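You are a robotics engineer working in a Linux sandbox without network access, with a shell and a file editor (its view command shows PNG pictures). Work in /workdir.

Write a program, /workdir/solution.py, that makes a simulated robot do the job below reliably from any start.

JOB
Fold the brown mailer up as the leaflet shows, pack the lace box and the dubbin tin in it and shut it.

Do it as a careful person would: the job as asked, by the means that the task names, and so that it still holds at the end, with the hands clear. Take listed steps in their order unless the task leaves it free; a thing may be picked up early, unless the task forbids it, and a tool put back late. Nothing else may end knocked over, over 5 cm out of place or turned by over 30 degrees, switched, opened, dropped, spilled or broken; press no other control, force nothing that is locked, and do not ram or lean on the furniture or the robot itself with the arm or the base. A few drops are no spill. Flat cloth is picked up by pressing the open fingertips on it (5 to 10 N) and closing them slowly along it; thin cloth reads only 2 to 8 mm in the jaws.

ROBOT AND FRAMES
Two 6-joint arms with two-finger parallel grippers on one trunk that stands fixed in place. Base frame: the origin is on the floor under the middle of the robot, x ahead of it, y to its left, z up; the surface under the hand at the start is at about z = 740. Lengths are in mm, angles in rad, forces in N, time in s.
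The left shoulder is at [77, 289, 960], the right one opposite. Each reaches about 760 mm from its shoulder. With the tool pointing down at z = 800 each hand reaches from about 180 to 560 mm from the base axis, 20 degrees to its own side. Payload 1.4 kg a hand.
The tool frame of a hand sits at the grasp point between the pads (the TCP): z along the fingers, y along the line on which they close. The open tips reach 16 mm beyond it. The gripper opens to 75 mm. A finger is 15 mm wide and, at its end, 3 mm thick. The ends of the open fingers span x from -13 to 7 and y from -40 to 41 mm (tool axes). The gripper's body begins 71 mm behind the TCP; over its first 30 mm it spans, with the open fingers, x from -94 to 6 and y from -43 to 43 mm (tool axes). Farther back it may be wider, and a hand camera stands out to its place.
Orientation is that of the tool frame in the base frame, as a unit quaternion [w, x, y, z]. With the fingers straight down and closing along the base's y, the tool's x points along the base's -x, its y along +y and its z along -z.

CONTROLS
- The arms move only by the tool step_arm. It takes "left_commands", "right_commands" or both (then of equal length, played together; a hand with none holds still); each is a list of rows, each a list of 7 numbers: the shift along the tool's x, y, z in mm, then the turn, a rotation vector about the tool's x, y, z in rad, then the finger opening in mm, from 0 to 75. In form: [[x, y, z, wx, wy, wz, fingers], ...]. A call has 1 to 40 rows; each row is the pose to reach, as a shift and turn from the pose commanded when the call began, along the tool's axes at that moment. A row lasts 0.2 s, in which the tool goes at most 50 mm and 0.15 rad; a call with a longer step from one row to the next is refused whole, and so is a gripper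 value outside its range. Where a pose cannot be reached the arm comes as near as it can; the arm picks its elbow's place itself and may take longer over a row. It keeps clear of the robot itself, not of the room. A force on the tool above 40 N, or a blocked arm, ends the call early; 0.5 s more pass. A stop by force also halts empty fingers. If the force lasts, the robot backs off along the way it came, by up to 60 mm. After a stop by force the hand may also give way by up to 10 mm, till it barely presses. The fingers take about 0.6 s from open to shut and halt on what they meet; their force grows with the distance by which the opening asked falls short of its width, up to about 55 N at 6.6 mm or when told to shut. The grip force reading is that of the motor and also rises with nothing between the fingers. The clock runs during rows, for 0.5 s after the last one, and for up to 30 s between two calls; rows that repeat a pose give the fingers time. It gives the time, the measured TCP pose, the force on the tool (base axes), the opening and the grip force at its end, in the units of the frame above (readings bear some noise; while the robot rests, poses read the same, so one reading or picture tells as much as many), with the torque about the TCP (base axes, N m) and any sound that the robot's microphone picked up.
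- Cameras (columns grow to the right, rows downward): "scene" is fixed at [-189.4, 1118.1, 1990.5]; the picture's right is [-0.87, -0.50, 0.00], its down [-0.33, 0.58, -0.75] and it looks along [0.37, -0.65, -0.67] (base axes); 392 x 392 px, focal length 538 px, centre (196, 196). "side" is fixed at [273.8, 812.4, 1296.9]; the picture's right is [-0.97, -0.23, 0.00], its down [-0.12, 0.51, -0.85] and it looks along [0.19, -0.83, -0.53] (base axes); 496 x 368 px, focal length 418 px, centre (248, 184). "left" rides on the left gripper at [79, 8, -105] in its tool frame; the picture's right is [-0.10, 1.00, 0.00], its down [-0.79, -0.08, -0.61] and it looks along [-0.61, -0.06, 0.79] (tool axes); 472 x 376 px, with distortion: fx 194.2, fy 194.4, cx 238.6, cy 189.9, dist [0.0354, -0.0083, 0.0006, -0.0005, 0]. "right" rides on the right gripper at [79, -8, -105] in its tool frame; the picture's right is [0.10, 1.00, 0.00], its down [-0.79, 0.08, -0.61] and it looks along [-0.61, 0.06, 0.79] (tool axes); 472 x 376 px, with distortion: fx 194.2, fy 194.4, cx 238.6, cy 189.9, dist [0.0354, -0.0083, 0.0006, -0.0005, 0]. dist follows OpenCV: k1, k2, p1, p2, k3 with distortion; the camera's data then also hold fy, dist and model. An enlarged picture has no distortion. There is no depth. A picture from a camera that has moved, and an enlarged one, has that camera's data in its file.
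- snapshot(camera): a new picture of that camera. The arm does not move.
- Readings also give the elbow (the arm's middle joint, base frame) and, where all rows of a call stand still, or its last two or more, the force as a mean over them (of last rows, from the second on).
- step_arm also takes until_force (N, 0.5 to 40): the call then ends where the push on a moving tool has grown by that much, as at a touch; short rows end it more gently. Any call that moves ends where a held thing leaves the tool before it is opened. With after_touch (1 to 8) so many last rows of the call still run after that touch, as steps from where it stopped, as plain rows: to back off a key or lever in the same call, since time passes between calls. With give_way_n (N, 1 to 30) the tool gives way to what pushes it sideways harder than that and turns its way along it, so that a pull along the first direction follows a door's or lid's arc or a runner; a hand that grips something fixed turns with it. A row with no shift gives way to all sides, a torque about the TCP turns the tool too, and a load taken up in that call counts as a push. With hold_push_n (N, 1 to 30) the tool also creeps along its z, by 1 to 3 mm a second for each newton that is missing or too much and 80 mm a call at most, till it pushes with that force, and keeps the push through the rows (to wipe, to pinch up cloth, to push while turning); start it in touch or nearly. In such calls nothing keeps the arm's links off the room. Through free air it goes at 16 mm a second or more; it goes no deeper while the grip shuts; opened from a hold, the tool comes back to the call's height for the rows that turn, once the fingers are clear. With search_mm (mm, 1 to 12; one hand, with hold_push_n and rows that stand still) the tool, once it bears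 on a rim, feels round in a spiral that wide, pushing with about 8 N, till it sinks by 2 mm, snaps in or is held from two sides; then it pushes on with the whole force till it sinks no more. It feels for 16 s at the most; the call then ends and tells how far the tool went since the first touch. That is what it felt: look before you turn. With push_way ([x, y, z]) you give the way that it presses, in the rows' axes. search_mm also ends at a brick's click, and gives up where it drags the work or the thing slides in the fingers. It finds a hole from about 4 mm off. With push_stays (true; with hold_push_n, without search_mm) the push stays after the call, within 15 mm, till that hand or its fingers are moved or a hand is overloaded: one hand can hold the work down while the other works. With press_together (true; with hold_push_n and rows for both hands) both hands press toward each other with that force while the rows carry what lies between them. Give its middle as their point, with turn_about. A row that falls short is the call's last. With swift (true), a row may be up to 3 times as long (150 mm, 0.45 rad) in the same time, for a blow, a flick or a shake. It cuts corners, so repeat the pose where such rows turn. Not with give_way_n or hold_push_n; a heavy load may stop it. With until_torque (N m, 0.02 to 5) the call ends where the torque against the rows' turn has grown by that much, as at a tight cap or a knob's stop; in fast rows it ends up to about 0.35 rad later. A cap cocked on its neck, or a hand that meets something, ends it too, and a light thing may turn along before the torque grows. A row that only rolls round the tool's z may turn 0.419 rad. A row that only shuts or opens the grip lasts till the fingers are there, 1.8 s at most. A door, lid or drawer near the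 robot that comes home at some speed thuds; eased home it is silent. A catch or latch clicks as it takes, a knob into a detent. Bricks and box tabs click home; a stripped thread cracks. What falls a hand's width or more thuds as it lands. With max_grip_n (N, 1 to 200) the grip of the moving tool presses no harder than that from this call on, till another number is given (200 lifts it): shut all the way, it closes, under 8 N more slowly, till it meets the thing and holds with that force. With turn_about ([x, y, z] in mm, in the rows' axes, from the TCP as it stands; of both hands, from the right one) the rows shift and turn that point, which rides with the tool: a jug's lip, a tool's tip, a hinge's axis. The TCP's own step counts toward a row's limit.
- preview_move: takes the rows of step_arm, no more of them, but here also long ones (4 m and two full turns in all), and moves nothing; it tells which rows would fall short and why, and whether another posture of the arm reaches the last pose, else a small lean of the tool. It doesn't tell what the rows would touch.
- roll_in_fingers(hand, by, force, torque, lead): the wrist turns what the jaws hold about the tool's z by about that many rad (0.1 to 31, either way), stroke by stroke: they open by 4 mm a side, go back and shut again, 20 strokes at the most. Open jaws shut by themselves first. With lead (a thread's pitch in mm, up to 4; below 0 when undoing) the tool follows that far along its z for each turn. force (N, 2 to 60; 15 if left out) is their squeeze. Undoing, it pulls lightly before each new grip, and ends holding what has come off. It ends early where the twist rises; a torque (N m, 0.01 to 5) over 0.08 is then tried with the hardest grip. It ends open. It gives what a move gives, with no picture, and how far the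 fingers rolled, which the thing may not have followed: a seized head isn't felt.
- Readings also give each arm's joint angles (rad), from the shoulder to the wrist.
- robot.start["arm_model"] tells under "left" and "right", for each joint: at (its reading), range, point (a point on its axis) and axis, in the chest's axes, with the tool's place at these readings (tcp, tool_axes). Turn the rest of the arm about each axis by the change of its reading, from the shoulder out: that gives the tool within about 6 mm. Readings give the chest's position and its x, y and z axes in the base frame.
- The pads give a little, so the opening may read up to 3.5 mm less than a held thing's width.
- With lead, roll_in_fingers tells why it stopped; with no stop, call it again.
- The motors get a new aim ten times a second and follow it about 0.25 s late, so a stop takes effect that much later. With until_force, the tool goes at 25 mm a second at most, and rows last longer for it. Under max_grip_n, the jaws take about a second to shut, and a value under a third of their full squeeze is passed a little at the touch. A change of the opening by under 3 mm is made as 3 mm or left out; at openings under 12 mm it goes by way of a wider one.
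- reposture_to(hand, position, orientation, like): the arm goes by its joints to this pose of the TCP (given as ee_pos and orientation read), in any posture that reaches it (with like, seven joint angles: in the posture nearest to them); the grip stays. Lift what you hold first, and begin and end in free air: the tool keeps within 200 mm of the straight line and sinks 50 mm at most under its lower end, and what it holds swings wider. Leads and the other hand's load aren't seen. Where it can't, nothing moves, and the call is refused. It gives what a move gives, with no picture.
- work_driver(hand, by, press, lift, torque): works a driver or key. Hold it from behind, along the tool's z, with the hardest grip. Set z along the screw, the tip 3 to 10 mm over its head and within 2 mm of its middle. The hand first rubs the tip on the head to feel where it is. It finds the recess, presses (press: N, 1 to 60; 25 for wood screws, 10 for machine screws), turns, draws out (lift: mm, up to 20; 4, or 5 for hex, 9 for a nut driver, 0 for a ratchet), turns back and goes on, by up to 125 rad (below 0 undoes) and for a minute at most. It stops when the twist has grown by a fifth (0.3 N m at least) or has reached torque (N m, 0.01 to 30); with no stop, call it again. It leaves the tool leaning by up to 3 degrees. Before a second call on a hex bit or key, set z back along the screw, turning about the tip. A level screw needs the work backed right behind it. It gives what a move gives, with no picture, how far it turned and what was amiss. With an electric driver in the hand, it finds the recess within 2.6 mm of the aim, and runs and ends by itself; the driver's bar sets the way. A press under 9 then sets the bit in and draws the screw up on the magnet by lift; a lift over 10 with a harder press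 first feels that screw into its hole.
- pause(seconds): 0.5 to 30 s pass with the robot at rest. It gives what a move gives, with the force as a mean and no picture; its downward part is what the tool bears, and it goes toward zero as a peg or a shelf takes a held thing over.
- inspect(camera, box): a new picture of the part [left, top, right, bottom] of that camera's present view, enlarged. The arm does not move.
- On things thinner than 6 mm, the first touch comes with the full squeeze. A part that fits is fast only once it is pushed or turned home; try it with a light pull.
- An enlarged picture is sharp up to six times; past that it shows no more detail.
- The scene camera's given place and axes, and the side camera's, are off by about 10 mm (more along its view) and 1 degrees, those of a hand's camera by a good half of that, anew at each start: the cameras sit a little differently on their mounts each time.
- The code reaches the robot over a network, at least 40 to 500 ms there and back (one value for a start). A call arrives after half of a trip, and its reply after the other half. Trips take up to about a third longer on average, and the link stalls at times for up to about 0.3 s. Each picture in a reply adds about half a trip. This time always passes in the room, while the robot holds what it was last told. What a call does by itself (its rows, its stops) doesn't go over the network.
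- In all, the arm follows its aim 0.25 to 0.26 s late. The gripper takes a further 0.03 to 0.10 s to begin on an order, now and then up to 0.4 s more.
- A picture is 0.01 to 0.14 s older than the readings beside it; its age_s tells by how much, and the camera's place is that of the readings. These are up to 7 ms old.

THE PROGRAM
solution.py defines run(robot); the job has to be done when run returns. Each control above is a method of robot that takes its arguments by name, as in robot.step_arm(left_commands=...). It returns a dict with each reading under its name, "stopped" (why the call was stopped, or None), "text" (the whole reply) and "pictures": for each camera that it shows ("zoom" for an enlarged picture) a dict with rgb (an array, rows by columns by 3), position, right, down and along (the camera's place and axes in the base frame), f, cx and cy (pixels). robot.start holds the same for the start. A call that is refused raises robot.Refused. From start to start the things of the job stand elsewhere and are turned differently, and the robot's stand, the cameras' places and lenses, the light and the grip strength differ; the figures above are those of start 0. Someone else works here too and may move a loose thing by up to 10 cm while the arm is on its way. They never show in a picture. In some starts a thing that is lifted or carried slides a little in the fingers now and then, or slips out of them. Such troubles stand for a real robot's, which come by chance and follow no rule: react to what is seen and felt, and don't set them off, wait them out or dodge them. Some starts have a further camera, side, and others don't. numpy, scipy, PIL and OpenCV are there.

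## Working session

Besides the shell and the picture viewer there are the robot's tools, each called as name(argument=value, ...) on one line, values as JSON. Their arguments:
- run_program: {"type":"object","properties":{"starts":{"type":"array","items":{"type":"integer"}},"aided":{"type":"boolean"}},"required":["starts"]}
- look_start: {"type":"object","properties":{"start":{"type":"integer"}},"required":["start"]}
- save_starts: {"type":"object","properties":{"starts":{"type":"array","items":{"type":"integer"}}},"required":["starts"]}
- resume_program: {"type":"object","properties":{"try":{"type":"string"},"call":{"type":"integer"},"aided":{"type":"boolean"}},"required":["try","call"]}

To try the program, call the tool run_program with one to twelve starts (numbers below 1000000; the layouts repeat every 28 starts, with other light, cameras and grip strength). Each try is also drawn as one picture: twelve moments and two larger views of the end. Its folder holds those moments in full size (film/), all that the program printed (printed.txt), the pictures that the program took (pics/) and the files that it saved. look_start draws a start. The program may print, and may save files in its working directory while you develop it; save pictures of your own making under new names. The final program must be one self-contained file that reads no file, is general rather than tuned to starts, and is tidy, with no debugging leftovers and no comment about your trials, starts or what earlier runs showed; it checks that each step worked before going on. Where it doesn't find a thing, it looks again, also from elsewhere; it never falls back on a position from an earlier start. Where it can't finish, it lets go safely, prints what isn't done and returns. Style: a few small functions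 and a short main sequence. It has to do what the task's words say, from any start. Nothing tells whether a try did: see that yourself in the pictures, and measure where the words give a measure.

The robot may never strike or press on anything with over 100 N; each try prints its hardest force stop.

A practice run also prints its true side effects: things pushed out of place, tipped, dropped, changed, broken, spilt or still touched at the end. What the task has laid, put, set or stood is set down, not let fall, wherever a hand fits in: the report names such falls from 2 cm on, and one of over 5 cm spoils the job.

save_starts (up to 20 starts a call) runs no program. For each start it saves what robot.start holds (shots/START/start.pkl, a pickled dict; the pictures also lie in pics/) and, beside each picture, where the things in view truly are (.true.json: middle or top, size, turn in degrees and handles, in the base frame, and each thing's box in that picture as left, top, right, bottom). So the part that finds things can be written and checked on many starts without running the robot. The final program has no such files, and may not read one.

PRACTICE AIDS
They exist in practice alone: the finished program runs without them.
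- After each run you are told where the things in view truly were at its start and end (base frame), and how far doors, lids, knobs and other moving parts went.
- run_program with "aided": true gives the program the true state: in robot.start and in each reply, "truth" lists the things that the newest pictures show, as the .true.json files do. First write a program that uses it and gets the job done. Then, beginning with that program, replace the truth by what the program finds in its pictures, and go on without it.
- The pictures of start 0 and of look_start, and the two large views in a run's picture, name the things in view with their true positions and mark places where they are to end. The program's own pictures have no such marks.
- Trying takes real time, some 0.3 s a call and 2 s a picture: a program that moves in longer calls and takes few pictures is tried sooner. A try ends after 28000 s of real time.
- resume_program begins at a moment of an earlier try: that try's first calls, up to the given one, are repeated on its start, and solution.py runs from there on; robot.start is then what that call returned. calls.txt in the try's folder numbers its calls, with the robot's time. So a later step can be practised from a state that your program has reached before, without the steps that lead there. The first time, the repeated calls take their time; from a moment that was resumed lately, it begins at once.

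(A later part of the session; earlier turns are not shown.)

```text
truly, at the end (base frame, mm): brown mailer middle [378.0, -13.0, 741.0], turned -90.0 degrees; lace box middle [381.0, -35.0, 751.0], turned -91.0 degrees; brown mailer inside top [382.0, -13.0, 743.0], turned -90.0 degrees; dubbin tin middle [380.0, 39.0, 752.0], turned -126.0 degrees; brown mailer right wall top middle [377.0, -108.0, 804.0], turned to 94.5 degrees (shut 90.0, open 0.0); brown mailer left wall top middle [378.0, 82.0, 804.0], turned to 94.4 degrees (shut 90.0, open 0.0); brown mailer right outer wall middle [377.0, -111.0, 773.0], turned to 89.6 degrees (shut 90.0, open 0.0); brown mailer right front ear middle [344.0, -108.0, 772.0], turned to 89.5 degrees (shut 90.0, open 0.0); brown mailer left outer wall middle [378.0, 86.0, 773.0], turned to 89.6 degrees (shut 90.0, open 0.0); brown mailer left front ear middle [345.0, 82.0, 772.0], turned to 89.5 degrees (shut 90.0, open 0.0); brown mailer right inner wall middle [377.0, -104.0, 773.0], turned to 84.9 degrees (shut 90.0, open 0.0); brown mailer right lid wing middle [378.0, -99.0, 779.0], turned to 92.9 degrees (shut 90.0, open 0.0); brown mailer left lid wing middle [379.0, 74.0, 779.0], turned to 90.2 degrees (shut 90.0, open 0.0); brown mailer left inner wall middle [378.0, 78.0, 773.0], turned to 84.9 degrees (shut 90.0, open 0.0); brown mailer right back ear middle [410.0, -108.0, 771.0], turned to 89.5 degrees (shut 90.0, open 0.0); brown mailer left back ear middle [410.0, 82.0, 771.0], turned to 89.5 degrees (shut 90.0, open 0.0)
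truly, parts that move: brown mailer left wall top turns from 90 (shut) to 0 (open) degrees: 0 at the start, -0.5 to 98.8 on the way, 94.4 at the end; brown mailer left inner wall turns from 90 (shut) to 0 (open) degrees: 0 at the start, -0.3 to 108.6 on the way, 84.9 at the end; brown mailer left outer wall turns from 90 (shut) to 0 (open) degrees: -0 at the start, -0 to 90.4 on the way, 89.6 at the end; brown mailer left back ear turns from 90 (shut) to 0 (open) degrees: 0 at the start, -70.6 to 150.2 on the way, 89.5 at the end; brown mailer left front ear turns from 90 (shut) to 0 (open) degrees: -0 at the start, -63.6 to 151.4 on the way, 89.5 at the end; brown mailer left lid wing turns from 90 (shut) to 0 (open) degrees: 0 at the start, 0 to 161 on the way, 90.2 at the end; brown mailer back wall turns from 90 (shut) to 0 (open) degrees: -0 at the start, -0 to 158.7 on the way, 91.2 at the end; brown mailer front wall turns from 90 (shut) to 0 (open) degrees: 0 at the start, 0 to 156.5 on the way, 89.2 at the end
off #622 [-19.1 -58.8 145.3] F [ 0.6 -0.   0.5] g70 M[378.0, -13.0, 741.0],-90.0,t0 bw=91 fw=89 l=91 lbe=90 lfe=90 liw=85 llw=90 low=90 lwt=94 rlw=93 
  survey [375.6  -1. ] -89.0 [('lid', 88), ('tuck', 86)] 0.04 #626 M[378.0, -13.0, 741.0],-90.0,t0 lbe=90 lfe=90 liw=85 llw=90 low=90 lwt=94 rbe=90 rf
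END 626 1078 lac[381.0, -35.0, 751.0],-91.0,t0 inM[22.  3.  8.] dub[380.0, 39.0, 752.0],-126.0,t0 inM[-52.   2.   9.]

start 45: the program ran to its end; ended at 1228 s after 683 calls; force stops 1, the hardest at 40 N; side effects: none; picture: runs/082_start45/film.png
truly, at the start (base frame, mm): brown mailer middle [472.0, -21.0, 741.0], turned -54.0 degrees; lace box middle [424.0, -321.0, 748.0], turned -128.0 degrees; brown mailer inside top [476.0, -18.0, 743.0], turned -54.0 degrees; dubbin tin middle [582.0, 330.0, 749.0], turned 136.0 degrees; brown mailer front wall middle [399.0, -74.0, 741.0], turned to 0.0 degrees (shut 90.0, open 0.0); brown mailer right front ear middle [471.0, -171.0, 741.0], turned to -0.0 degrees (shut 90.0, open 0.0); brown mailer left front ear middle [329.0, 25.0, 741.0], turned to -0.0 degrees (shut 90.0, open 0.0); brown mailer right outer wall middle [549.0, -126.0, 741.0], turned to -0.0 degrees (shut 90.0, open 0.0); brown mailer right wall top middle [569.0, -154.0, 741.0], turned to 0.0 degrees (shut 90.0, open 0.0); brown mailer right inner wall middle [589.0, -182.0, 741.0], turned to 0.0 degrees (shut 90.0, open 0.0); brown mailer left outer wall middle [396.0, 85.0, 741.0], turned to -0.0 degrees (shut 90.0, open 0.0); brown mailer back wall middle [546.0, 33.0, 741.0], turned to -0.0 degrees (shut 90.0, open 0.0); brown mailer right back ear middle [616.0, -66.0, 741.0], turned to 0.0 degrees (shut 90.0, open 0.0); brown mailer left wall top middle [376.0, 113.0, 741.0], turned to 0.0 degrees (shut 90.0, open 0.0); brown mailer left inner wall middle [355.0, 141.0, 741.0], turned to 0.0 degrees (shut 90.0, open 0.0); brown mailer left back ear middle [473.0, 130.0, 741.0], turned to 0.0 degrees (shut 90.0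, open 0.0)
truly, at the end (base frame, mm): brown mailer middle [377.0, -10.0, 741.0], turned -90.0 degrees; lace box middle [376.0, -38.0, 751.0], turned -91.0 degrees; brown mailer inside top [381.0, -10.0, 743.0], turned -90.0 degrees; dubbin tin middle [379.0, 40.0, 752.0], turned 105.0 degrees; brown mailer left wall top middle [376.0, 85.0, 804.0], turned to 94.2 degrees (shut 90.0, open 0.0); brown mailer right wall top middle [377.0, -105.0, 804.0], turned to 94.3 degrees (shut 90.0, open 0.0); brown mailer left outer wall middle [376.0, 88.0, 773.0], turned to 89.6 degrees (shut 90.0, open 0.0); brown mailer left front ear middle [343.0, 85.0, 772.0], turned to 89.5 degrees (shut 90.0, open 0.0); brown mailer right outer wall middle [377.0, -109.0, 773.0], turned to 89.6 degrees (shut 90.0, open 0.0); brown mailer right front ear middle [344.0, -106.0, 772.0], turned to 89.5 degrees (shut 90.0, open 0.0); brown mailer left inner wall middle [376.0, 81.0, 773.0], turned to 85.2 degrees (shut 90.0, open 0.0); brown mailer left lid wing middle [377.0, 75.0, 779.0], turned to 93.3 degrees (shut 90.0, open 0.0); brown mailer right inner wall middle [377.0, -102.0, 773.0], turned to 85.1 degrees (shut 90.0, open 0.0); brown mailer right lid wing middle [378.0, -96.0, 779.0], turned to 92.9 degrees (shut 90.0, open 0.0); brown mailer left back ear middle [409.0, 85.0, 771.0], turned to 89.5 degrees (shut 90.0, open 0.0); brown mailer right back ear middle [409.0, -105.0, 771.0], turned to 89.5 degrees (shut 90.0, open 0.0)
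truly, parts that move: brown mailer front wall turns from 90 (shut) to 0 (open) degrees: 0 at the start, 0 to 156.3 on the way, 89.2 at the end; brown mailer right front ear turns from 90 (shut) to 0 (open) degrees: -0 at the start, -63 to 142.5 on the way, 89.5 at the end; brown mailer left front ear turns from 90 (shut) to 0 (open) degrees: -0 at the start, -63 to 152.4 on the way, 89.5 at the end; brown mailer right outer wall turns from 90 (shut) to 0 (open) degrees: -0 at the start, -0 to 90.5 on the way, 89.6 at the end; brown mailer right wall top turns from 90 (shut) to 0 (open) degrees: 0 at the start, -1.1 to 99 on the way, 94.3 at the end; brown mailer right inner wall turns from 90 (shut) to 0 (open) degrees: 0 at the start, 0 to 110.2 on the way, 85.1 at the end; brown mailer left outer wall turns from 90 (shut) to 0 (open) degrees: -0 at the start, -0 to 90.4 on the way, 89.6 at the end; brown mailer back wall turns from 90 (shut) to 0 (open) degrees: -0 at the start, -0 to 158.8 on the way, 91.2 at the end
off #679 [-17.2 -60.6 144.2] F [-1.8 -0.1  0.7] g70 M[377.0, -10.0, 741.0],-90.0,t0 bw=91 fw=89 l=91 lbe=90 lfe=90 liw=85 llw=93 low=90 lwt=95 rlw=93 
  survey [369.1  -2. ] -88.9 [('lid', 88), ('tuck', 87)] 0.05 #683 M[377.0, -10.0, 741.0],-90.0,t0 lbe=90 lfe=90 liw=85 llw=93 low=90 lwt=94 rbe=90 rf
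END 683 1228 lac[376.0, -38.0, 751.0],-91.0,t0 inM[28. -1.  8.] dub[379.0, 40.0, 752.0],105.0,t0 inM[-50.   2.   9.]

start 31: the program ran to its end; ended at 1139 s after 609 calls; force stops 0; side effects: none; picture: runs/082_start31/film.png
truly, at the start (base frame, mm): brown mailer middle [394.0, 240.0, 741.0], turned -163.0 degrees; lace box middle [410.0, -202.0, 748.0], turned -34.0 degrees; brown mailer inside top [395.0, 236.0, 743.0], turned -163.0 degrees; dubbin tin middle [405.0, 451.0, 749.0], turned 77.0 degrees; brown mailer front wall middle [368.0, 326.0, 741.0], turned to 0.0 degrees (shut 90.0, open 0.0); brown mailer right lid wing middle [339.0, 36.0, 741.0], turned to 0.0 degrees (shut 90.0, open 0.0); brown mailer right front ear middle [252.0, 291.0, 741.0], turned to -0.0 degrees (shut 90.0, open 0.0); brown mailer right back ear middle [303.0, 120.0, 741.0], turned to 0.0 degrees (shut 90.0, open 0.0); brown mailer left front ear middle [485.0, 360.0, 741.0], turned to -0.0 degrees (shut 90.0, open 0.0); brown mailer lid middle [445.0, 68.0, 741.0], turned to -0.0 degrees (shut 90.0, open 0.0); brown mailer right outer wall middle [269.0, 203.0, 741.0], turned to -0.0 degrees (shut 90.0, open 0.0); brown mailer tuck flap middle [469.0, -14.0, 741.0], turned to -0.0 degrees (shut 90.0, open 0.0); brown mailer right inner wall middle [203.0, 183.0, 741.0], turned to 0.0 degrees (shut 90.0, open 0.0); brown mailer right wall top middle [236.0, 193.0, 741.0], turned to 0.0 degrees (shut 90.0, open 0.0); brown mailer left outer wall middle [518.0, 277.0, 741.0], turned to -0.0 degrees (shut 90.0, open 0.0); brown mailer back wall middle [420.0, 153.0, 741.0], turned to -0.0 degrees (shut 90.0, open 0.0)
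truly, at the end (base frame, mm): brown mailer middle [378.0, -1.0, 741.0], turned -90.0 degrees; lace box middle [378.0, -25.0, 751.0], turned 89.0 degrees; brown mailer inside top [382.0, -1.0, 743.0], turned -90.0 degrees; dubbin tin middle [381.0, 49.0, 752.0], turned -44.0 degrees; brown mailer right wall top middle [378.0, -96.0, 804.0], turned to 94.5 degrees (shut 90.0, open 0.0); brown mailer left wall top middle [378.0, 95.0, 804.0], turned to 94.2 degrees (shut 90.0, open 0.0); brown mailer left front ear middle [345.0, 94.0, 772.0], turned to 89.5 degrees (shut 90.0, open 0.0); brown mailer right outer wall middle [378.0, -99.0, 773.0], turned to 89.6 degrees (shut 90.0, open 0.0); brown mailer left outer wall middle [378.0, 98.0, 773.0], turned to 89.6 degrees (shut 90.0, open 0.0); brown mailer right front ear middle [345.0, -96.0, 772.0], turned to 89.5 degrees (shut 90.0, open 0.0); brown mailer right lid wing middle [379.0, -87.0, 779.0], turned to 92.6 degrees (shut 90.0, open 0.0); brown mailer right inner wall middle [378.0, -92.0, 773.0], turned to 84.8 degrees (shut 90.0, open 0.0); brown mailer left inner wall middle [378.0, 91.0, 773.0], turned to 85.2 degrees (shut 90.0, open 0.0); brown mailer left lid wing middle [379.0, 85.0, 779.0], turned to 93.8 degrees (shut 90.0, open 0.0); brown mailer right back ear middle [410.0, -96.0, 771.0], turned to 89.5 degrees (shut 90.0, open 0.0); brown mailer left back ear middle [410.0, 95.0, 771.0], turned to 89.5 degrees (shut 90.0, open 0.0)
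truly, parts that move: brown mailer front wall turns from 90 (shut) to 0 (open) degrees: 0 at the start, 0 to 157.4 on the way, 89.2 at the end; brown mailer right lid wing turns from 90 (shut) to 0 (open) degrees: 0 at the start, -0.3 to 159.2 on the way, 92.6 at the end; brown mailer right front ear turns from 90 (shut) to 0 (open) degrees: -0 at the start, -66.5 to 152.4 on the way, 89.5 at the end; brown mailer right back ear turns from 90 (shut) to 0 (open) degrees: 0 at the start, -57 to 147.5 on the way, 89.5 at the end; brown mailer left front ear turns from 90 (shut) to 0 (open) degrees: -0 at the start, -66.5 to 150.7 on the way, 89.5 at the end; brown mailer lid turns from 90 (shut) to 0 (open) degrees: -0 at the start, -62 to 91.1 on the way, 91.1 at the end; brown mailer right outer wall turns from 90 (shut) to 0 (open) degrees: -0 at the start, -0 to 90.4 on the way, 89.6 at the end; brown mailer tuck flap turns from 90 (shut) to 0 (open) degrees: -0 at the start, -0 to 115.5 on the way, 88.5 at the end
off #605 [-17.6 -59.8 145.2] F [-0.6  0.4  0.6] g70 M[378.0, -1.0, 741.0],-90.0,t0 bw=91 fw=89 l=91 lbe=90 lfe=90 liw=85 llw=94 low=90 lwt=94 rlw=93 r
  survey [372.2  -6.2] -90.7 [('lid', 88), ('tuck', 86)] 0.04 #609 M[378.0, -1.0, 741.0],-90.0,t0 lbe=90 lfe=90 liw=85 llw=94 low=90 lwt=94 rbe=90 rfe
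END 609 1139 lac[378.0, -25.0, 751.0],89.0,t0 inM[24.  0.  8.] dub[381.0, 49.0, 752.0],-44.0,t0 inM[-50.   3.   9.]

start 14: the program ran to its end; ended at 1075 s after 616 calls; force stops 0; side effects: none; picture: runs/082_start14/film.png
truly, at the start (base frame, mm): brown mailer middle [357.0, 102.0, 741.0], turned -74.0 degrees; lace box middle [367.0, -225.0, 748.0], turned -137.0 degrees; brown mailer inside top [360.0, 104.0, 743.0], turned -74.0 degrees; dubbin tin middle [390.0, 407.0, 749.0], turned -96.0 degrees; brown mailer right front ear middle [305.0, -39.0, 741.0], turned to -0.0 degrees (shut 90.0, open 0.0); brown mailer left outer wall middle [320.0, 227.0, 741.0], turned to -0.0 degrees (shut 90.0, open 0.0); brown mailer left back ear middle [408.0, 244.0, 741.0], turned to 0.0 degrees (shut 90.0, open 0.0); brown mailer left wall top middle [311.0, 261.0, 741.0], turned to 0.0 degrees (shut 90.0, open 0.0); brown mailer left inner wall middle [301.0, 294.0, 741.0], turned to 0.0 degrees (shut 90.0, open 0.0); brown mailer front wall middle [270.0, 77.0, 741.0], turned to 0.0 degrees (shut 90.0, open 0.0); brown mailer right outer wall middle [393.0, -22.0, 741.0], turned to -0.0 degrees (shut 90.0, open 0.0); brown mailer left front ear middle [237.0, 194.0, 741.0], turned to -0.0 degrees (shut 90.0, open 0.0); brown mailer right wall top middle [402.0, -56.0, 741.0], turned to 0.0 degrees (shut 90.0, open 0.0); brown mailer back wall middle [444.0, 128.0, 741.0], turned to -0.0 degrees (shut 90.0, open 0.0); brown mailer left lid wing middle [499.0, 259.0, 741.0], turned to 0.0 degrees (shut 90.0, open 0.0); brown mailer right inner wall middle [412.0, -89.0, 741.0], turned to 0.0 degrees (shut 90.0, open 0.0)
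truly, at the end (base frame, mm): brown mailer middle [379.0, -15.0, 741.0], turned -90.0 degrees; lace box middle [382.0, -39.0, 751.0], turned -91.0 degrees; brown mailer inside top [383.0, -15.0, 743.0], turned -90.0 degrees; dubbin tin middle [382.0, 36.0, 752.0], turned 114.0 degrees; brown mailer right wall top middle [379.0, -110.0, 804.0], turned to 94.4 degrees (shut 90.0, open 0.0); brown mailer left wall top middle [380.0, 80.0, 804.0], turned to 94.2 degrees (shut 90.0, open 0.0); brown mailer right outer wall middle [379.0, -114.0, 773.0], turned to 89.6 degrees (shut 90.0, open 0.0); brown mailer right front ear middle [345.0, -110.0, 772.0], turned to 89.5 degrees (shut 90.0, open 0.0); brown mailer left outer wall middle [380.0, 83.0, 773.0], turned to 89.6 degrees (shut 90.0, open 0.0); brown mailer left front ear middle [347.0, 80.0, 772.0], turned to 89.5 degrees (shut 90.0, open 0.0); brown mailer left lid wing middle [380.0, 72.0, 779.0], turned to 89.8 degrees (shut 90.0, open 0.0); brown mailer right inner wall middle [379.0, -107.0, 773.0], turned to 85.0 degrees (shut 90.0, open 0.0); brown mailer right lid wing middle [379.0, -101.0, 779.0], turned to 93.3 degrees (shut 90.0, open 0.0); brown mailer left inner wall middle [380.0, 76.0, 773.0], turned to 85.2 degrees (shut 90.0, open 0.0); brown mailer right back ear middle [411.0, -111.0, 771.0], turned to 89.5 degrees (shut 90.0, open 0.0); brown mailer left back ear middle [412.0, 80.0, 771.0], turned to 89.5 degrees (shut 90.0, open 0.0)
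truly, parts that move: brown mailer right front ear turns from 90 (shut) to 0 (open) degrees: -0 at the start, -65.4 to 152.2 on the way, 89.5 at the end; brown mailer left outer wall turns from 90 (shut) to 0 (open) degrees: -0 at the start, -0 to 90.4 on the way, 89.6 at the end; brown mailer left back ear turns from 90 (shut) to 0 (open) degrees: 0 at the start, -69.4 to 147 on the way, 89.5 at the end; brown mailer left wall top turns from 90 (shut) to 0 (open) degrees: 0 at the start, -0.6 to 99.2 on the way, 94.2 at the end; brown mailer left inner wall turns from 90 (shut) to 0 (open) degrees: 0 at the start, 0 to 110.3 on the way, 85.2 at the end; brown mailer front wall turns from 90 (shut) to 0 (open) degrees: 0 at the start, 0 to 157.1 on the way, 89.2 at the end; brown mailer right outer wall turns from 90 (shut) to 0 (open) degrees: -0 at the start, -0 to 90.4 on the way, 89.6 at the end; brown mailer left front ear turns from 90 (shut) to 0 (open) degrees: -0 at the start, -65.4 to 150.3 on the way, 89.5 at the end
off #612 [-18.6 -58.2 144.3] F [-0.3 -0.5  0.8] g70 M[379.0, -15.0, 741.0],-90.0,t0 bw=91 fw=89 l=91 lbe=90 lfe=90 liw=85 llw=90 low=90 lwt=94 rlw=93 
  survey [373.1  -9.5] -89.5 [('lid', 89), ('tuck', 86)] 0.04 #616 M[379.0, -15.0, 741.0],-90.0,t0 lbe=90 lfe=90 liw=85 llw=90 low=90 lwt=94 rbe=90 rf
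END 616 1075 lac[382.0, -39.0, 751.0],-91.0,t0 inM[24.  3.  8.] dub[382.0, 36.0, 752.0],114.0,t0 inM[-51.   3.   9.]

start 7: the program ran to its end; ended at 1086 s after 619 calls; force stops 0; side effects: none; picture: runs/082_start7/film.png
truly, at the start (base frame, mm): brown mailer middle [374.0, -22.0, 741.0], turned -121.0 degrees; lace box middle [360.0, -422.0, 748.0], turned -114.0 degrees; brown mailer inside top [377.0, -24.0, 743.0], turned -121.0 degrees; dubbin tin middle [326.0, 346.0, 749.0], turned 160.0 degrees; brown mailer left front ear middle [360.0, 128.0, 741.0], turned to -0.0 degrees (shut 90.0, open 0.0); brown mailer front wall middle [297.0, 25.0, 741.0], turned to 0.0 degrees (shut 90.0, open 0.0); brown mailer left outer wall middle [441.0, 89.0, 741.0], turned to -0.0 degrees (shut 90.0, open 0.0); brown mailer left wall top middle [459.0, 119.0, 741.0], turned to 0.0 degrees (shut 90.0, open 0.0); brown mailer right outer wall middle [306.0, -133.0, 741.0], turned to -0.0 degrees (shut 90.0, open 0.0); brown mailer right wall top middle [288.0, -163.0, 741.0], turned to 0.0 degrees (shut 90.0, open 0.0); brown mailer right inner wall middle [270.0, -192.0, 741.0], turned to 0.0 degrees (shut 90.0, open 0.0); brown mailer left inner wall middle [477.0, 149.0, 741.0], turned to 0.0 degrees (shut 90.0, open 0.0); brown mailer right back ear middle [387.0, -172.0, 741.0], turned to 0.0 degrees (shut 90.0, open 0.0); brown mailer right front ear middle [235.0, -79.0, 741.0], turned to -0.0 degrees (shut 90.0, open 0.0); brown mailer left back ear middle [513.0, 36.0, 741.0], turned to 0.0 degrees (shut 90.0, open 0.0); brown mailer back wall middle [451.0, -69.0, 741.0], turned to -0.0 degrees (shut 90.0, open 0.0)
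truly, at the end (base frame, mm): brown mailer middle [367.0, 11.0, 742.0], turned -88.0 degrees; lace box middle [362.0, -20.0, 752.0], turned -88.0 degrees; brown mailer inside top [371.0, 11.0, 743.0], turned -88.0 degrees; dubbin tin middle [369.0, 57.0, 752.0], turned 38.0 degrees; brown mailer left wall top middle [364.0, 106.0, 804.0], turned to 95.0 degrees (shut 90.0, open 0.0); brown mailer right wall top middle [371.0, -84.0, 804.0], turned to 94.3 degrees (shut 90.0, open 0.0); brown mailer left outer wall middle [363.0, 109.0, 773.0], turned to 89.6 degrees (shut 90.0, open 0.0); brown mailer left front ear middle [330.0, 104.0, 772.0], turned to 89.5 degrees (shut 90.0, open 0.0); brown mailer left inner wall middle [364.0, 102.0, 773.0], turned to 84.7 degrees (shut 90.0, open 0.0); brown mailer left lid wing middle [365.0, 96.0, 779.0], turned to 93.3 degrees (shut 90.0, open 0.0); brown mailer right outer wall middle [371.0, -88.0, 773.0], turned to 89.6 degrees (shut 90.0, open 0.0); brown mailer right front ear middle [338.0, -86.0, 772.0], turned to 89.5 degrees (shut 90.0, open 0.0); brown mailer left back ear middle [396.0, 107.0, 771.0], turned to 89.5 degrees (shut 90.0, open 0.0); brown mailer right lid wing middle [371.0, -75.0, 779.0], turned to 91.8 degrees (shut 90.0, open 0.0); brown mailer right inner wall middle [371.0, -81.0, 773.0], turned to 85.0 degrees (shut 90.0, open 0.0); brown mailer right back ear middle [403.0, -83.0, 771.0], turned to 89.5 degrees (shut 90.0, open 0.0)
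truly, parts that move: brown mailer left front ear turns from 90 (shut) to 0 (open) degrees: -0 at the start, -69.3 to 152.5 on the way, 89.5 at the end; brown mailer front wall turns from 90 (shut) to 0 (open) degrees: 0 at the start, 0 to 158.3 on the way, 89.2 at the end; brown mailer left outer wall turns from 90 (shut) to 0 (open) degrees: -0 at the start, -0 to 90.4 on the way, 89.6 at the end; brown mailer left wall top turns from 90 (shut) to 0 (open) degrees: 0 at the start, -0.7 to 99.1 on the way, 95 at the end; brown mailer right outer wall turns from 90 (shut) to 0 (open) degrees: -0 at the start, -0 to 90.4 on the way, 89.6 at the end; brown mailer right wall top turns from 90 (shut) to 0 (open) degrees: 0 at the start, -1 to 99.1 on the way, 94.3 at the end; brown mailer right inner wall turns from 90 (shut) to 0 (open) degrees: 0 at the start, -0.1 to 109.4 on the way, 85 at the end; brown mailer left inner wall turns from 90 (shut) to 0 (open) degrees: 0 at the start, -0.5 to 109.6 on the way, 84.7 at the end
off #615 [-18.7 -59.1 145. ] F [-0.1 -0.7  0.4] g70 M[369.0, 9.0, 741.0],-88.0,t0 bw=91 fw=89 l=91 lbe=90 lfe=90 liw=85 llw=93 low=90 lwt=95 rlw=92 rw
  survey [372.7  -5.6] -89.8 [('lid', 89), ('tuck', 86)] 0.04 #619 M[367.0, 11.0, 742.0],-88.0,t0 lbe=90 lfe=90 liw=85 llw=93 low=90 lwt=95 rbe=90 rfe
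END 619 1086 lac[362.0, -20.0, 752.0],-88.0,t0 inM[30.8 -6.1  9. ] dub[369.0, 57.0, 752.0],38.0,t0 inM[-45.9   3.6   9. ]

start 50: the program ran to its end; ended at 1061 s after 612 calls; force stops 0; side effects: none; picture: runs/082_start50/film.png
truly, at the start (base frame, mm): brown mailer middle [415.0, 87.0, 741.0], turned 64.0 degrees; lace box middle [291.0, -228.0, 748.0], turned -125.0 degrees; brown mailer inside top [411.0, 89.0, 743.0], turned 64.0 degrees; dubbin tin middle [401.0, 434.0, 749.0], turned 137.0 degrees; brown mailer left back ear middle [282.0, 17.0, 741.0], turned to 0.0 degrees (shut 90.0, open 0.0); brown mailer right lid wing middle [301.0, 265.0, 741.0], turned to 0.0 degrees (shut 90.0, open 0.0); brown mailer left wall top middle [343.0, -61.0, 741.0], turned to 0.0 degrees (shut 90.0, open 0.0); brown mailer left inner wall middle [328.0, -92.0, 741.0], turned to 0.0 degrees (shut 90.0, open 0.0); brown mailer right back ear middle [387.0, 235.0, 741.0], turned to 0.0 degrees (shut 90.0, open 0.0); brown mailer left outer wall middle [358.0, -30.0, 741.0], turned to -0.0 degrees (shut 90.0, open 0.0); brown mailer lid middle [253.0, 165.0, 741.0], turned to -0.0 degrees (shut 90.0, open 0.0); brown mailer back wall middle [333.0, 127.0, 741.0], turned to -0.0 degrees (shut 90.0, open 0.0); brown mailer left lid wing middle [205.0, 66.0, 741.0], turned to 0.0 degrees (shut 90.0, open 0.0); brown mailer tuck flap middle [176.0, 202.0, 741.0], turned to -0.0 degrees (shut 90.0, open 0.0); brown mailer right outer wall middle [471.0, 204.0, 741.0], turned to -0.0 degrees (shut 90.0, open 0.0); brown mailer left front ear middle [443.0, -61.0, 741.0], turned to -0.0 degrees (shut 90.0, open 0.0)
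truly, at the end (base frame, mm): brown mailer middle [385.0, -5.0, 741.0], turned -90.0 degrees; lace box middle [389.0, -29.0, 751.0], turned -91.0 degrees; brown mailer inside top [389.0, -5.0, 743.0], turned -90.0 degrees; dubbin tin middle [387.0, 45.0, 752.0], turned 17.0 degrees; brown mailer left wall top middle [384.0, 90.0, 804.0], turned to 94.5 degrees (shut 90.0, open 0.0); brown mailer right wall top middle [386.0, -100.0, 804.0], turned to 94.4 degrees (shut 90.0, open 0.0); brown mailer left outer wall middle [384.0, 93.0, 773.0], turned to 89.6 degrees (shut 90.0, open 0.0); brown mailer left front ear middle [351.0, 90.0, 772.0], turned to 89.5 degrees (shut 90.0, open 0.0); brown mailer right outer wall middle [386.0, -104.0, 773.0], turned to 89.6 degrees (shut 90.0, open 0.0); brown mailer right front ear middle [352.0, -100.0, 772.0], turned to 89.5 degrees (shut 90.0, open 0.0); brown mailer left lid wing middle [385.0, 82.0, 779.0], turned to 89.1 degrees (shut 90.0, open 0.0); brown mailer left inner wall middle [384.0, 86.0, 773.0], turned to 84.8 degrees (shut 90.0, open 0.0); brown mailer right lid wing middle [386.0, -91.0, 779.0], turned to 92.3 degrees (shut 90.0, open 0.0); brown mailer right inner wall middle [386.0, -96.0, 773.0], turned to 85.0 degrees (shut 90.0, open 0.0); brown mailer left back ear middle [416.0, 90.0, 771.0], turned to 89.5 degrees (shut 90.0, open 0.0); brown mailer right back ear middle [418.0, -100.0, 771.0], turned to 89.5 degrees (shut 90.0, open 0.0)
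truly, parts that move: brown mailer left back ear turns from 90 (shut) to 0 (open) degrees: 0 at the start, -60.9 to 148.3 on the way, 89.5 at the end; brown mailer right lid wing turns from 90 (shut) to 0 (open) degrees: 0 at the start, -1.5 to 159.5 on the way, 92.3 at the end; brown mailer left wall top turns from 90 (shut) to 0 (open) degrees: 0 at the start, -0.6 to 99.5 on the way, 94.5 at the end; brown mailer left inner wall turns from 90 (shut) to 0 (open) degrees: 0 at the start, -0.1 to 110 on the way, 84.8 at the end; brown mailer right back ear turns from 90 (shut) to 0 (open) degrees: 0 at the start, -60.9 to 145.4 on the way, 89.5 at the end; brown mailer left outer wall turns from 90 (shut) to 0 (open) degrees: -0 at the start, -0 to 90.4 on the way, 89.6 at the end; brown mailer lid turns from 90 (shut) to 0 (open) degrees: -0 at the start, -61.6 to 91.1 on the way, 91.1 at the end; brown mailer back wall turns from 90 (shut) to 0 (open) degrees: -0 at the start, -0 to 155.7 on the way, 91.1 at the end
off #608 [-17.1 -59.4 145.7] F [ 0.2 -0.2  0.3] g70 M[386.0, -6.0, 741.0],-90.0,t0 bw=91 fw=89 l=91 lbe=90 lfe=90 liw=85 llw=89 low=90 lwt=94 rlw=92 r
  survey [370.7 -10.4] -89.9 [('lid', 89), ('tuck', 86)] 0.05 #612 M[385.0, -5.0, 741.0],-90.0,t0 lbe=90 lfe=90 liw=85 llw=89 low=90 lwt=94 rbe=90 rfe
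END 612 1061 lac[389.0, -29.0, 751.0],-91.0,t0 inM[24.  4.  8.] dub[387.0, 45.0, 752.0],17.0,t0 inM[-50.   2.   9.]

start 12: the program ran to its end; ended at 1079 s after 607 calls; force stops 0; side effects: none; picture: runs/082_start12/film.png
truly, at the start (base frame, mm): brown mailer middle [475.0, 191.0, 741.0], turned -5.0 degrees; lace box middle [338.0, -212.0, 748.0], turned 77.0 degrees; brown mailer inside top [475.0, 195.0, 743.0], turned -5.0 degrees; dubbin tin middle [279.0, 384.0, 749.0], turned -114.0 degrees; brown mailer left back ear middle [362.0, 289.0, 741.0], turned to 0.0 degrees (shut 90.0, open 0.0); brown mailer left outer wall middle [345.0, 201.0, 741.0], turned to -0.0 degrees (shut 90.0, open 0.0); brown mailer left wall top middle [311.0, 204.0, 741.0], turned to 0.0 degrees (shut 90.0, open 0.0); brown mailer left inner wall middle [277.0, 207.0, 741.0], turned to 0.0 degrees (shut 90.0, open 0.0); brown mailer left lid wing middle [380.0, 379.0, 741.0], turned to 0.0 degrees (shut 90.0, open 0.0); brown mailer back wall middle [482.0, 281.0, 741.0], turned to -0.0 degrees (shut 90.0, open 0.0); brown mailer left front ear middle [347.0, 112.0, 741.0], turned to -0.0 degrees (shut 90.0, open 0.0); brown mailer lid middle [490.0, 369.0, 741.0], turned to -0.0 degrees (shut 90.0, open 0.0); brown mailer front wall middle [468.0, 101.0, 741.0], turned to 0.0 degrees (shut 90.0, open 0.0); brown mailer tuck flap middle [497.0, 454.0, 741.0], turned to -0.0 degrees (shut 90.0, open 0.0); brown mailer right back ear middle [603.0, 270.0, 741.0], turned to 0.0 degrees (shut 90.0, open 0.0); brown mailer right lid wing middle [600.0, 361.0, 741.0], turned to 0.0 degrees (shut 90.0, open 0.0)
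truly, at the end (base frame, mm): brown mailer middle [380.0, -13.0, 741.0], turned -89.0 degrees; lace box middle [381.0, -37.0, 751.0], turned 90.0 degrees; brown mailer inside top [384.0, -13.0, 743.0], turned -89.0 degrees; dubbin tin middle [380.0, 42.0, 752.0], turned 57.0 degrees; brown mailer left wall top middle [378.0, 82.0, 804.0], turned to 94.5 degrees (shut 90.0, open 0.0); brown mailer right wall top middle [382.0, -108.0, 804.0], turned to 94.4 degrees (shut 90.0, open 0.0); brown mailer left outer wall middle [378.0, 86.0, 773.0], turned to 89.6 degrees (shut 90.0, open 0.0); brown mailer left front ear middle [345.0, 82.0, 772.0], turned to 89.5 degrees (shut 90.0, open 0.0); brown mailer left lid wing middle [379.0, 74.0, 779.0], turned to 90.1 degrees (shut 90.0, open 0.0); brown mailer right front ear middle [349.0, -109.0, 772.0], turned to 89.5 degrees (shut 90.0, open 0.0); brown mailer left inner wall middle [379.0, 78.0, 773.0], turned to 84.9 degrees (shut 90.0, open 0.0); brown mailer right outer wall middle [382.0, -111.0, 773.0], turned to 89.6 degrees (shut 90.0, open 0.0); brown mailer right inner wall middle [382.0, -104.0, 773.0], turned to 84.9 degrees (shut 90.0, open 0.0); brown mailer right lid wing middle [383.0, -99.0, 779.0], turned to 93.1 degrees (shut 90.0, open 0.0); brown mailer left back ear middle [411.0, 83.0, 771.0], turned to 89.5 degrees (shut 90.0, open 0.0); brown mailer right back ear middle [414.0, -107.0, 771.0], turned to 89.5 degrees (shut 90.0, open 0.0)
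truly, parts that move: brown mailer left back ear turns from 90 (shut) to 0 (open) degrees: 0 at the start, -57.9 to 148.5 on the way, 89.5 at the end; brown mailer left outer wall turns from 90 (shut) to 0 (open) degrees: -0 at the start, -0 to 90.4 on the way, 89.6 at the end; brown mailer left wall top turns from 90 (shut) to 0 (open) degrees: 0 at the start, -0.5 to 99.2 on the way, 94.5 at the end; brown mailer left inner wall turns from 90 (shut) to 0 (open) degrees: 0 at the start, -0.3 to 109.5 on the way, 84.9 at the end; brown mailer left lid wing turns from 90 (shut) to 0 (open) degrees: 0 at the start, -3.5 to 159.4 on the way, 90.1 at the end; brown mailer back wall turns from 90 (shut) to 0 (open) degrees: -0 at the start, -0 to 154.8 on the way, 91.2 at the end; brown mailer left front ear turns from 90 (shut) to 0 (open) degrees: -0 at the start, -70 to 152.3 on the way, 89.5 at the end; brown mailer lid turns from 90 (shut) to 0 (open) degrees: -0 at the start, -59.9 to 91.1 on the way, 91.1 at the end
off #603 [-18.7 -60.4 145.1] F [-0.1 -0.4  0.8] g70 M[381.0, -14.0, 741.0],-89.0,t0 bw=91 fw=89 l=91 lbe=90 lfe=90 liw=85 llw=90 low=90 lwt=94 rlw=93 
  survey [373.5  -8.7] -88.2 [('lid', 89), ('tuck', 86)] 0.04 #607 M[380.0, -13.0, 741.0],-89.0,t0 lbe=90 lfe=90 liw=85 llw=90 low=90 lwt=94 rbe=90 rf
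END 607 1079 lac[381.0, -37.0, 751.0],90.0,t0 inM[24.   0.6  8. ] dub[380.0, 42.0, 752.0],57.0,t0 inM[-55.   1.   9.]

start 38: the program ran to its end; ended at 1302 s after 612 calls; force stops 0; side effects: none; picture: runs/082_start38/film.png
truly, at the start (base frame, mm): brown mailer middle [352.0, -7.0, 741.0], turned -10.0 degrees; lace box middle [373.0, -262.0, 748.0], turned 90.0 degrees; brown mailer inside top [353.0, -3.0, 743.0], turned -10.0 degrees; dubbin tin middle [449.0, 437.0, 749.0], turned -158.0 degrees; brown mailer lid middle [382.0, 170.0, 741.0], turned to -0.0 degrees (shut 90.0, open 0.0); brown mailer front wall middle [337.0, -96.0, 741.0], turned to 0.0 degrees (shut 90.0, open 0.0); brown mailer tuck flap middle [396.0, 254.0, 741.0], turned to -0.0 degrees (shut 90.0, open 0.0); brown mailer left front ear middle [218.0, -74.0, 741.0], turned to -0.0 degrees (shut 90.0, open 0.0); brown mailer left lid wing middle [273.0, 189.0, 741.0], turned to 0.0 degrees (shut 90.0, open 0.0); brown mailer right lid wing middle [491.0, 153.0, 741.0], turned to 0.0 degrees (shut 90.0, open 0.0); brown mailer back wall middle [367.0, 83.0, 741.0], turned to -0.0 degrees (shut 90.0, open 0.0); brown mailer left outer wall middle [224.0, 15.0, 741.0], turned to -0.0 degrees (shut 90.0, open 0.0); brown mailer right front ear middle [457.0, -115.0, 741.0], turned to -0.0 degrees (shut 90.0, open 0.0); brown mailer left wall top middle [190.0, 21.0, 741.0], turned to -0.0 degrees (shut 90.0, open 0.0); brown mailer right outer wall middle [481.0, -28.0, 741.0], turned to -0.0 degrees (shut 90.0, open 0.0); brown mailer left back ear middle [248.0, 101.0, 741.0], turned to 0.0 degrees (shut 90.0, open 0.0)
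truly, at the end (base frame, mm): brown mailer middle [363.0, -22.0, 741.0], turned -91.0 degrees; lace box middle [364.0, -48.0, 751.0], turned 89.0 degrees; brown mailer inside top [367.0, -22.0, 743.0], turned -91.0 degrees; dubbin tin middle [366.0, 28.0, 752.0], turned 82.0 degrees; brown mailer right wall top middle [361.0, -117.0, 804.0], turned to 94.5 degrees (shut 90.0, open 0.0); brown mailer left wall top middle [365.0, 74.0, 804.0], turned to 94.1 degrees (shut 90.0, open 0.0); brown mailer right outer wall middle [361.0, -120.0, 773.0], turned to 89.6 degrees (shut 90.0, open 0.0); brown mailer right front ear middle [328.0, -116.0, 772.0], turned to 89.5 degrees (shut 90.0, open 0.0); brown mailer left outer wall middle [365.0, 77.0, 773.0], turned to 89.6 degrees (shut 90.0, open 0.0); brown mailer left front ear middle [332.0, 74.0, 772.0], turned to 89.5 degrees (shut 90.0, open 0.0); brown mailer right inner wall middle [361.0, -113.0, 773.0], turned to 84.8 degrees (shut 90.0, open 0.0); brown mailer right lid wing middle [362.0, -107.0, 779.0], turned to 93.1 degrees (shut 90.0, open 0.0); brown mailer left inner wall middle [365.0, 70.0, 773.0], turned to 85.3 degrees (shut 90.0, open 0.0); brown mailer left lid wing middle [365.0, 64.0, 779.0], turned to 93.8 degrees (shut 90.0, open 0.0); brown mailer right back ear middle [393.0, -117.0, 771.0], turned to 89.5 degrees (shut 90.0, open 0.0); brown mailer left back ear middle [397.0, 73.0, 771.0], turned to 89.5 degrees (shut 90.0, open 0.0)
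truly, parts that move: brown mailer lid turns from 90 (shut) to 0 (open) degrees: -0 at the start, -63.9 to 91.1 on the way, 91.1 at the end; brown mailer front wall turns from 90 (shut) to 0 (open) degrees: 0 at the start, 0 to 154.6 on the way, 89.2 at the end; brown mailer tuck flap turns from 90 (shut) to 0 (open) degrees: -0 at the start, -0 to 119.6 on the way, 88.5 at the end; brown mailer left front ear turns from 90 (shut) to 0 (open) degrees: -0 at the start, -57.4 to 153.1 on the way, 89.5 at the end; brown mailer left lid wing turns from 90 (shut) to 0 (open) degrees: 0 at the start, -6.1 to 161.4 on the way, 93.8 at the end; brown mailer right lid wing turns from 90 (shut) to 0 (open) degrees: 0 at the start, -0.1 to 160.1 on the way, 93.1 at the end; brown mailer back wall turns from 90 (shut) to 0 (open) degrees: -0 at the start, -0 to 158.3 on the way, 91.2 at the end; brown mailer left outer wall turns from 90 (shut) to 0 (open) degrees: -0 at the start, -0 to 90.4 on the way, 89.6 at the end
off #608 [-19.4 -59.2 144.1] F [-0.  -0.1  0.5] g70 M[363.0, -22.0, 741.0],-91.0,t0 bw=91 fw=89 l=91 lbe=90 lfe=90 liw=85 llw=94 low=90 lwt=94 rlw=93 
  survey [374.1 -12.8] -89.3 [('lid', 88), ('tuck', 87)] 0.03 #612 M[363.0, -22.0, 741.0],-91.0,t0 lbe=90 lfe=90 liw=85 llw=94 low=90 lwt=94 rbe=90 rf
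END 612 1300 lac[364.0, -48.0, 751.0],89.0,t0 inM[26.   1.5  8. ] dub[366.0, 28.0, 752.0],82.0,t0 inM[-50.    2.1   9. ]

start 29: the program ran to its end; ended at 1070 s after 630 calls; force stops 0; side effects: none; picture: runs/082_start29/film.png
truly, at the start (base frame, mm): brown mailer middle [370.0, 117.0, 741.0], turned -55.0 degrees; lace box middle [363.0, -327.0, 748.0], turned -73.0 degrees; brown mailer inside top [373.0, 120.0, 743.0], turned -55.0 degrees; dubbin tin middle [442.0, 393.0, 749.0], turned 23.0 degrees; brown mailer left wall top middle [274.0, 252.0, 741.0], turned to 0.0 degrees (shut 90.0, open 0.0); brown mailer left outer wall middle [294.0, 223.0, 741.0], turned to -0.0 degrees (shut 90.0, open 0.0); brown mailer left inner wall middle [254.0, 280.0, 741.0], turned to 0.0 degrees (shut 90.0, open 0.0); brown mailer left back ear middle [372.0, 268.0, 741.0], turned to 0.0 degrees (shut 90.0, open 0.0); brown mailer left front ear middle [227.0, 165.0, 741.0], turned to -0.0 degrees (shut 90.0, open 0.0); brown mailer left lid wing middle [452.0, 312.0, 741.0], turned to 0.0 degrees (shut 90.0, open 0.0); brown mailer back wall middle [443.0, 170.0, 741.0], turned to -0.0 degrees (shut 90.0, open 0.0); brown mailer front wall middle [296.0, 65.0, 741.0], turned to 0.0 degrees (shut 90.0, open 0.0); brown mailer lid middle [516.0, 221.0, 741.0], turned to -0.0 degrees (shut 90.0, open 0.0); brown mailer right back ear middle [512.0, 70.0, 741.0], turned to 0.0 degrees (shut 90.0, open 0.0); brown mailer right outer wall middle [445.0, 11.0, 741.0], turned to -0.0 degrees (shut 90.0, open 0.0); brown mailer tuck flap middle [585.0, 271.0, 741.0], turned to -0.0 degrees (shut 90.0, open 0.0)
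truly, at the end (base frame, mm): brown mailer middle [371.0, -4.0, 741.0], turned -88.0 degrees; lace box middle [376.0, -29.0, 751.0], turned 92.0 degrees; brown mailer inside top [375.0, -4.0, 743.0], turned -88.0 degrees; dubbin tin middle [372.0, 46.0, 752.0], turned -95.0 degrees; brown mailer left wall top middle [367.0, 91.0, 804.0], turned to 94.1 degrees (shut 90.0, open 0.0); brown mailer right wall top middle [375.0, -99.0, 804.0], turned to 94.4 degrees (shut 90.0, open 0.0); brown mailer left outer wall middle [367.0, 95.0, 773.0], turned to 89.6 degrees (shut 90.0, open 0.0); brown mailer right front ear middle [342.0, -100.0, 772.0], turned to 89.5 degrees (shut 90.0, open 0.0); brown mailer right outer wall middle [375.0, -102.0, 773.0], turned to 89.6 degrees (shut 90.0, open 0.0); brown mailer left front ear middle [334.0, 90.0, 772.0], turned to 89.5 degrees (shut 90.0, open 0.0); brown mailer left lid wing middle [368.0, 82.0, 779.0], turned to 92.0 degrees (shut 90.0, open 0.0); brown mailer left inner wall middle [367.0, 87.0, 773.0], turned to 85.3 degrees (shut 90.0, open 0.0); brown mailer right inner wall middle [375.0, -95.0, 773.0], turned to 84.9 degrees (shut 90.0, open 0.0); brown mailer right lid wing middle [375.0, -89.0, 779.0], turned to 93.4 degrees (shut 90.0, open 0.0); brown mailer left back ear middle [399.0, 92.0, 771.0], turned to 89.5 degrees (shut 90.0, open 0.0); brown mailer right back ear middle [407.0, -98.0, 771.0], turned to 89.5 degrees (shut 90.0, open 0.0)
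truly, parts that move: brown mailer left wall top turns from 90 (shut) to 0 (open) degrees: 0 at the start, -0.9 to 98.1 on the way, 94.1 at the end; brown mailer left outer wall turns from 90 (shut) to 0 (open) degrees: -0 at the start, -0 to 90.4 on the way, 89.6 at the end; brown mailer left inner wall turns from 90 (shut) to 0 (open) degrees: 0 at the start, -0.2 to 110 on the way, 85.3 at the end; brown mailer left back ear turns from 90 (shut) to 0 (open) degrees: 0 at the start, -70.2 to 151.9 on the way, 89.5 at the end; brown mailer left front ear turns from 90 (shut) to 0 (open) degrees: -0 at the start, -73.4 to 150.4 on the way, 89.5 at the end; brown mailer left lid wing turns from 90 (shut) to 0 (open) degrees: 0 at the start, -3.2 to 162.7 on the way, 92 at the end; brown mailer back wall turns from 90 (shut) to 0 (open) degrees: -0 at the start, -0 to 158.6 on the way, 91.2 at the end; brown mailer front wall turns from 90 (shut) to 0 (open) degrees: 0 at the start, 0 to 159.6 on the way, 89.2 at the end
off #626 [-19.3 -58.  143.9] F [0.9 0.1 0.7] g70 M[371.0, -4.0, 741.0],-88.0,t0 bw=91 fw=89 l=91 lbe=90 lfe=90 liw=85 llw=92 low=90 lwt=94 rlw=93 rwt=
  survey [379.7  -9.3] -88.9 [('lid', 101), ('tuck', 78)] 0.04 #630 M[371.0, -4.0, 741.0],-88.0,t0 lbe=90 lfe=90 liw=85 llw=92 low=90 lwt=94 rbe=90 rf
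END 630 1070 lac[376.0, -29.0, 751.0],92.0,t0 inM[25.2  4.1  8. ] dub[372.0, 46.0, 752.0],-95.0,t0 inM[-49.9   2.7   9. ]

start 44: the program ran to its end; ended at 1094 s after 624 calls; force stops 0; side effects: none; picture: runs/082_start44/film.png
truly, at the start (base frame, mm): brown mailer middle [275.0, -59.0, 741.0], turned -64.0 degrees; lace box middle [196.0, -397.0, 748.0], turned 70.0 degrees; brown mailer inside top [279.0, -57.0, 743.0], turned -64.0 degrees; dubbin tin middle [419.0, 413.0, 749.0], turned -59.0 degrees; brown mailer right wall top middle [347.0, -207.0, 741.0], turned to 0.0 degrees (shut 90.0, open 0.0); brown mailer right outer wall middle [332.0, -176.0, 741.0], turned to -0.0 degrees (shut 90.0, open 0.0); brown mailer right inner wall middle [362.0, -238.0, 741.0], turned to 0.0 degrees (shut 90.0, open 0.0); brown mailer right front ear middle [248.0, -207.0, 741.0], turned to -0.0 degrees (shut 90.0, open 0.0); brown mailer right back ear middle [408.0, -129.0, 741.0], turned to 0.0 degrees (shut 90.0, open 0.0); brown mailer front wall middle [194.0, -99.0, 741.0], turned to 0.0 degrees (shut 90.0, open 0.0); brown mailer back wall middle [356.0, -20.0, 741.0], turned to -0.0 degrees (shut 90.0, open 0.0); brown mailer right lid wing middle [485.0, -80.0, 741.0], turned to 0.0 degrees (shut 90.0, open 0.0); brown mailer lid middle [436.0, 19.0, 741.0], turned to -0.0 degrees (shut 90.0, open 0.0); brown mailer left front ear middle [142.0, 11.0, 741.0], turned to -0.0 degrees (shut 90.0, open 0.0); brown mailer left outer wall middle [218.0, 58.0, 741.0], turned to -0.0 degrees (shut 90.0, open 0.0); brown mailer left back ear middle [302.0, 89.0, 741.0], turned to 0.0 degrees (shut 90.0, open 0.0)
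truly, at the end (base frame, mm): brown mailer middle [368.0, -25.0, 741.0], turned -92.0 degrees; lace box middle [362.0, -53.0, 751.0], turned -92.0 degrees; brown mailer inside top [372.0, -25.0, 743.0], turned -92.0 degrees; dubbin tin middle [371.0, 31.0, 752.0], turned -174.0 degrees; brown mailer left wall top middle [370.0, 70.0, 804.0], turned to 94.0 degrees (shut 90.0, open 0.0); brown mailer right wall top middle [365.0, -120.0, 804.0], turned to 94.4 degrees (shut 90.0, open 0.0); brown mailer right outer wall middle [365.0, -123.0, 773.0], turned to 89.6 degrees (shut 90.0, open 0.0); brown mailer left outer wall middle [370.0, 74.0, 773.0], turned to 89.6 degrees (shut 90.0, open 0.0); brown mailer right front ear middle [331.0, -119.0, 772.0], turned to 89.5 degrees (shut 90.0, open 0.0); brown mailer left lid wing middle [371.0, 62.0, 779.0], turned to 89.3 degrees (shut 90.0, open 0.0); brown mailer left inner wall middle [370.0, 66.0, 773.0], turned to 85.3 degrees (shut 90.0, open 0.0); brown mailer right inner wall middle [365.0, -116.0, 773.0], turned to 84.9 degrees (shut 90.0, open 0.0); brown mailer right lid wing middle [365.0, -110.0, 779.0], turned to 93.6 degrees (shut 90.0, open 0.0); brown mailer right back ear middle [397.0, -121.0, 771.0], turned to 89.5 degrees (shut 90.0, open 0.0); brown mailer left back ear middle [402.0, 69.0, 771.0], turned to 89.5 degrees (shut 90.0, open 0.0); brown mailer lid middle [368.0, -25.0, 802.0], turned to 91.1 degrees (shut 90.0, open 0.0)
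truly, parts that move: brown mailer right wall top turns from 90 (shut) to 0 (open) degrees: 0 at the start, -0.1 to 99.6 on the way, 94.4 at the end; brown mailer right outer wall turns from 90 (shut) to 0 (open) degrees: -0 at the start, -0 to 90.4 on the way, 89.6 at the end; brown mailer right inner wall turns from 90 (shut) to 0 (open) degrees: 0 at the start, -0.3 to 109.6 on the way, 84.9 at the end; brown mailer right front ear turns from 90 (shut) to 0 (open) degrees: -0 at the start, -61.5 to 150.2 on the way, 89.5 at the end; brown mailer right back ear turns from 90 (shut) to 0 (open) degrees: 0 at the start, -73.8 to 147.1 on the way, 89.5 at the end; brown mailer front wall turns from 90 (shut) to 0 (open) degrees: 0 at the start, 0 to 155.9 on the way, 89.2 at the end; brown mailer back wall turns from 90 (shut) to 0 (open) degrees: -0 at the start, -0 to 159.7 on the way, 91.2 at the end; brown mailer right lid wing turns from 90 (shut) to 0 (open) degrees: 0 at the start, -1.4 to 161.8 on the way, 93.6 at the end
off #620 [-16.  -58.7 145.8] F [-0.2 -0.1  1.1] g70 M[368.0, -25.0, 741.0],-92.0,t0 bw=91 fw=89 l=91 lbe=90 lfe=90 liw=85 llw=89 low=90 lwt=94 rlw=94 
  survey [372.8  -7.5] -90.5 [('lid', 88), ('tuck', 87)] 0.03 #624 M[368.0, -25.0, 741.0],-92.0,t0 lbe=90 lfe=90 liw=85 llw=89 low=90 lwt=94 rbe=90 rf
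END 624 1093 lac[362.0, -53.0, 751.0],-92.0,t0 inM[28.2 -5.   8. ] dub[371.0, 31.0, 752.0],-174.0,t0 inM[-56.1   1.    9. ]
```

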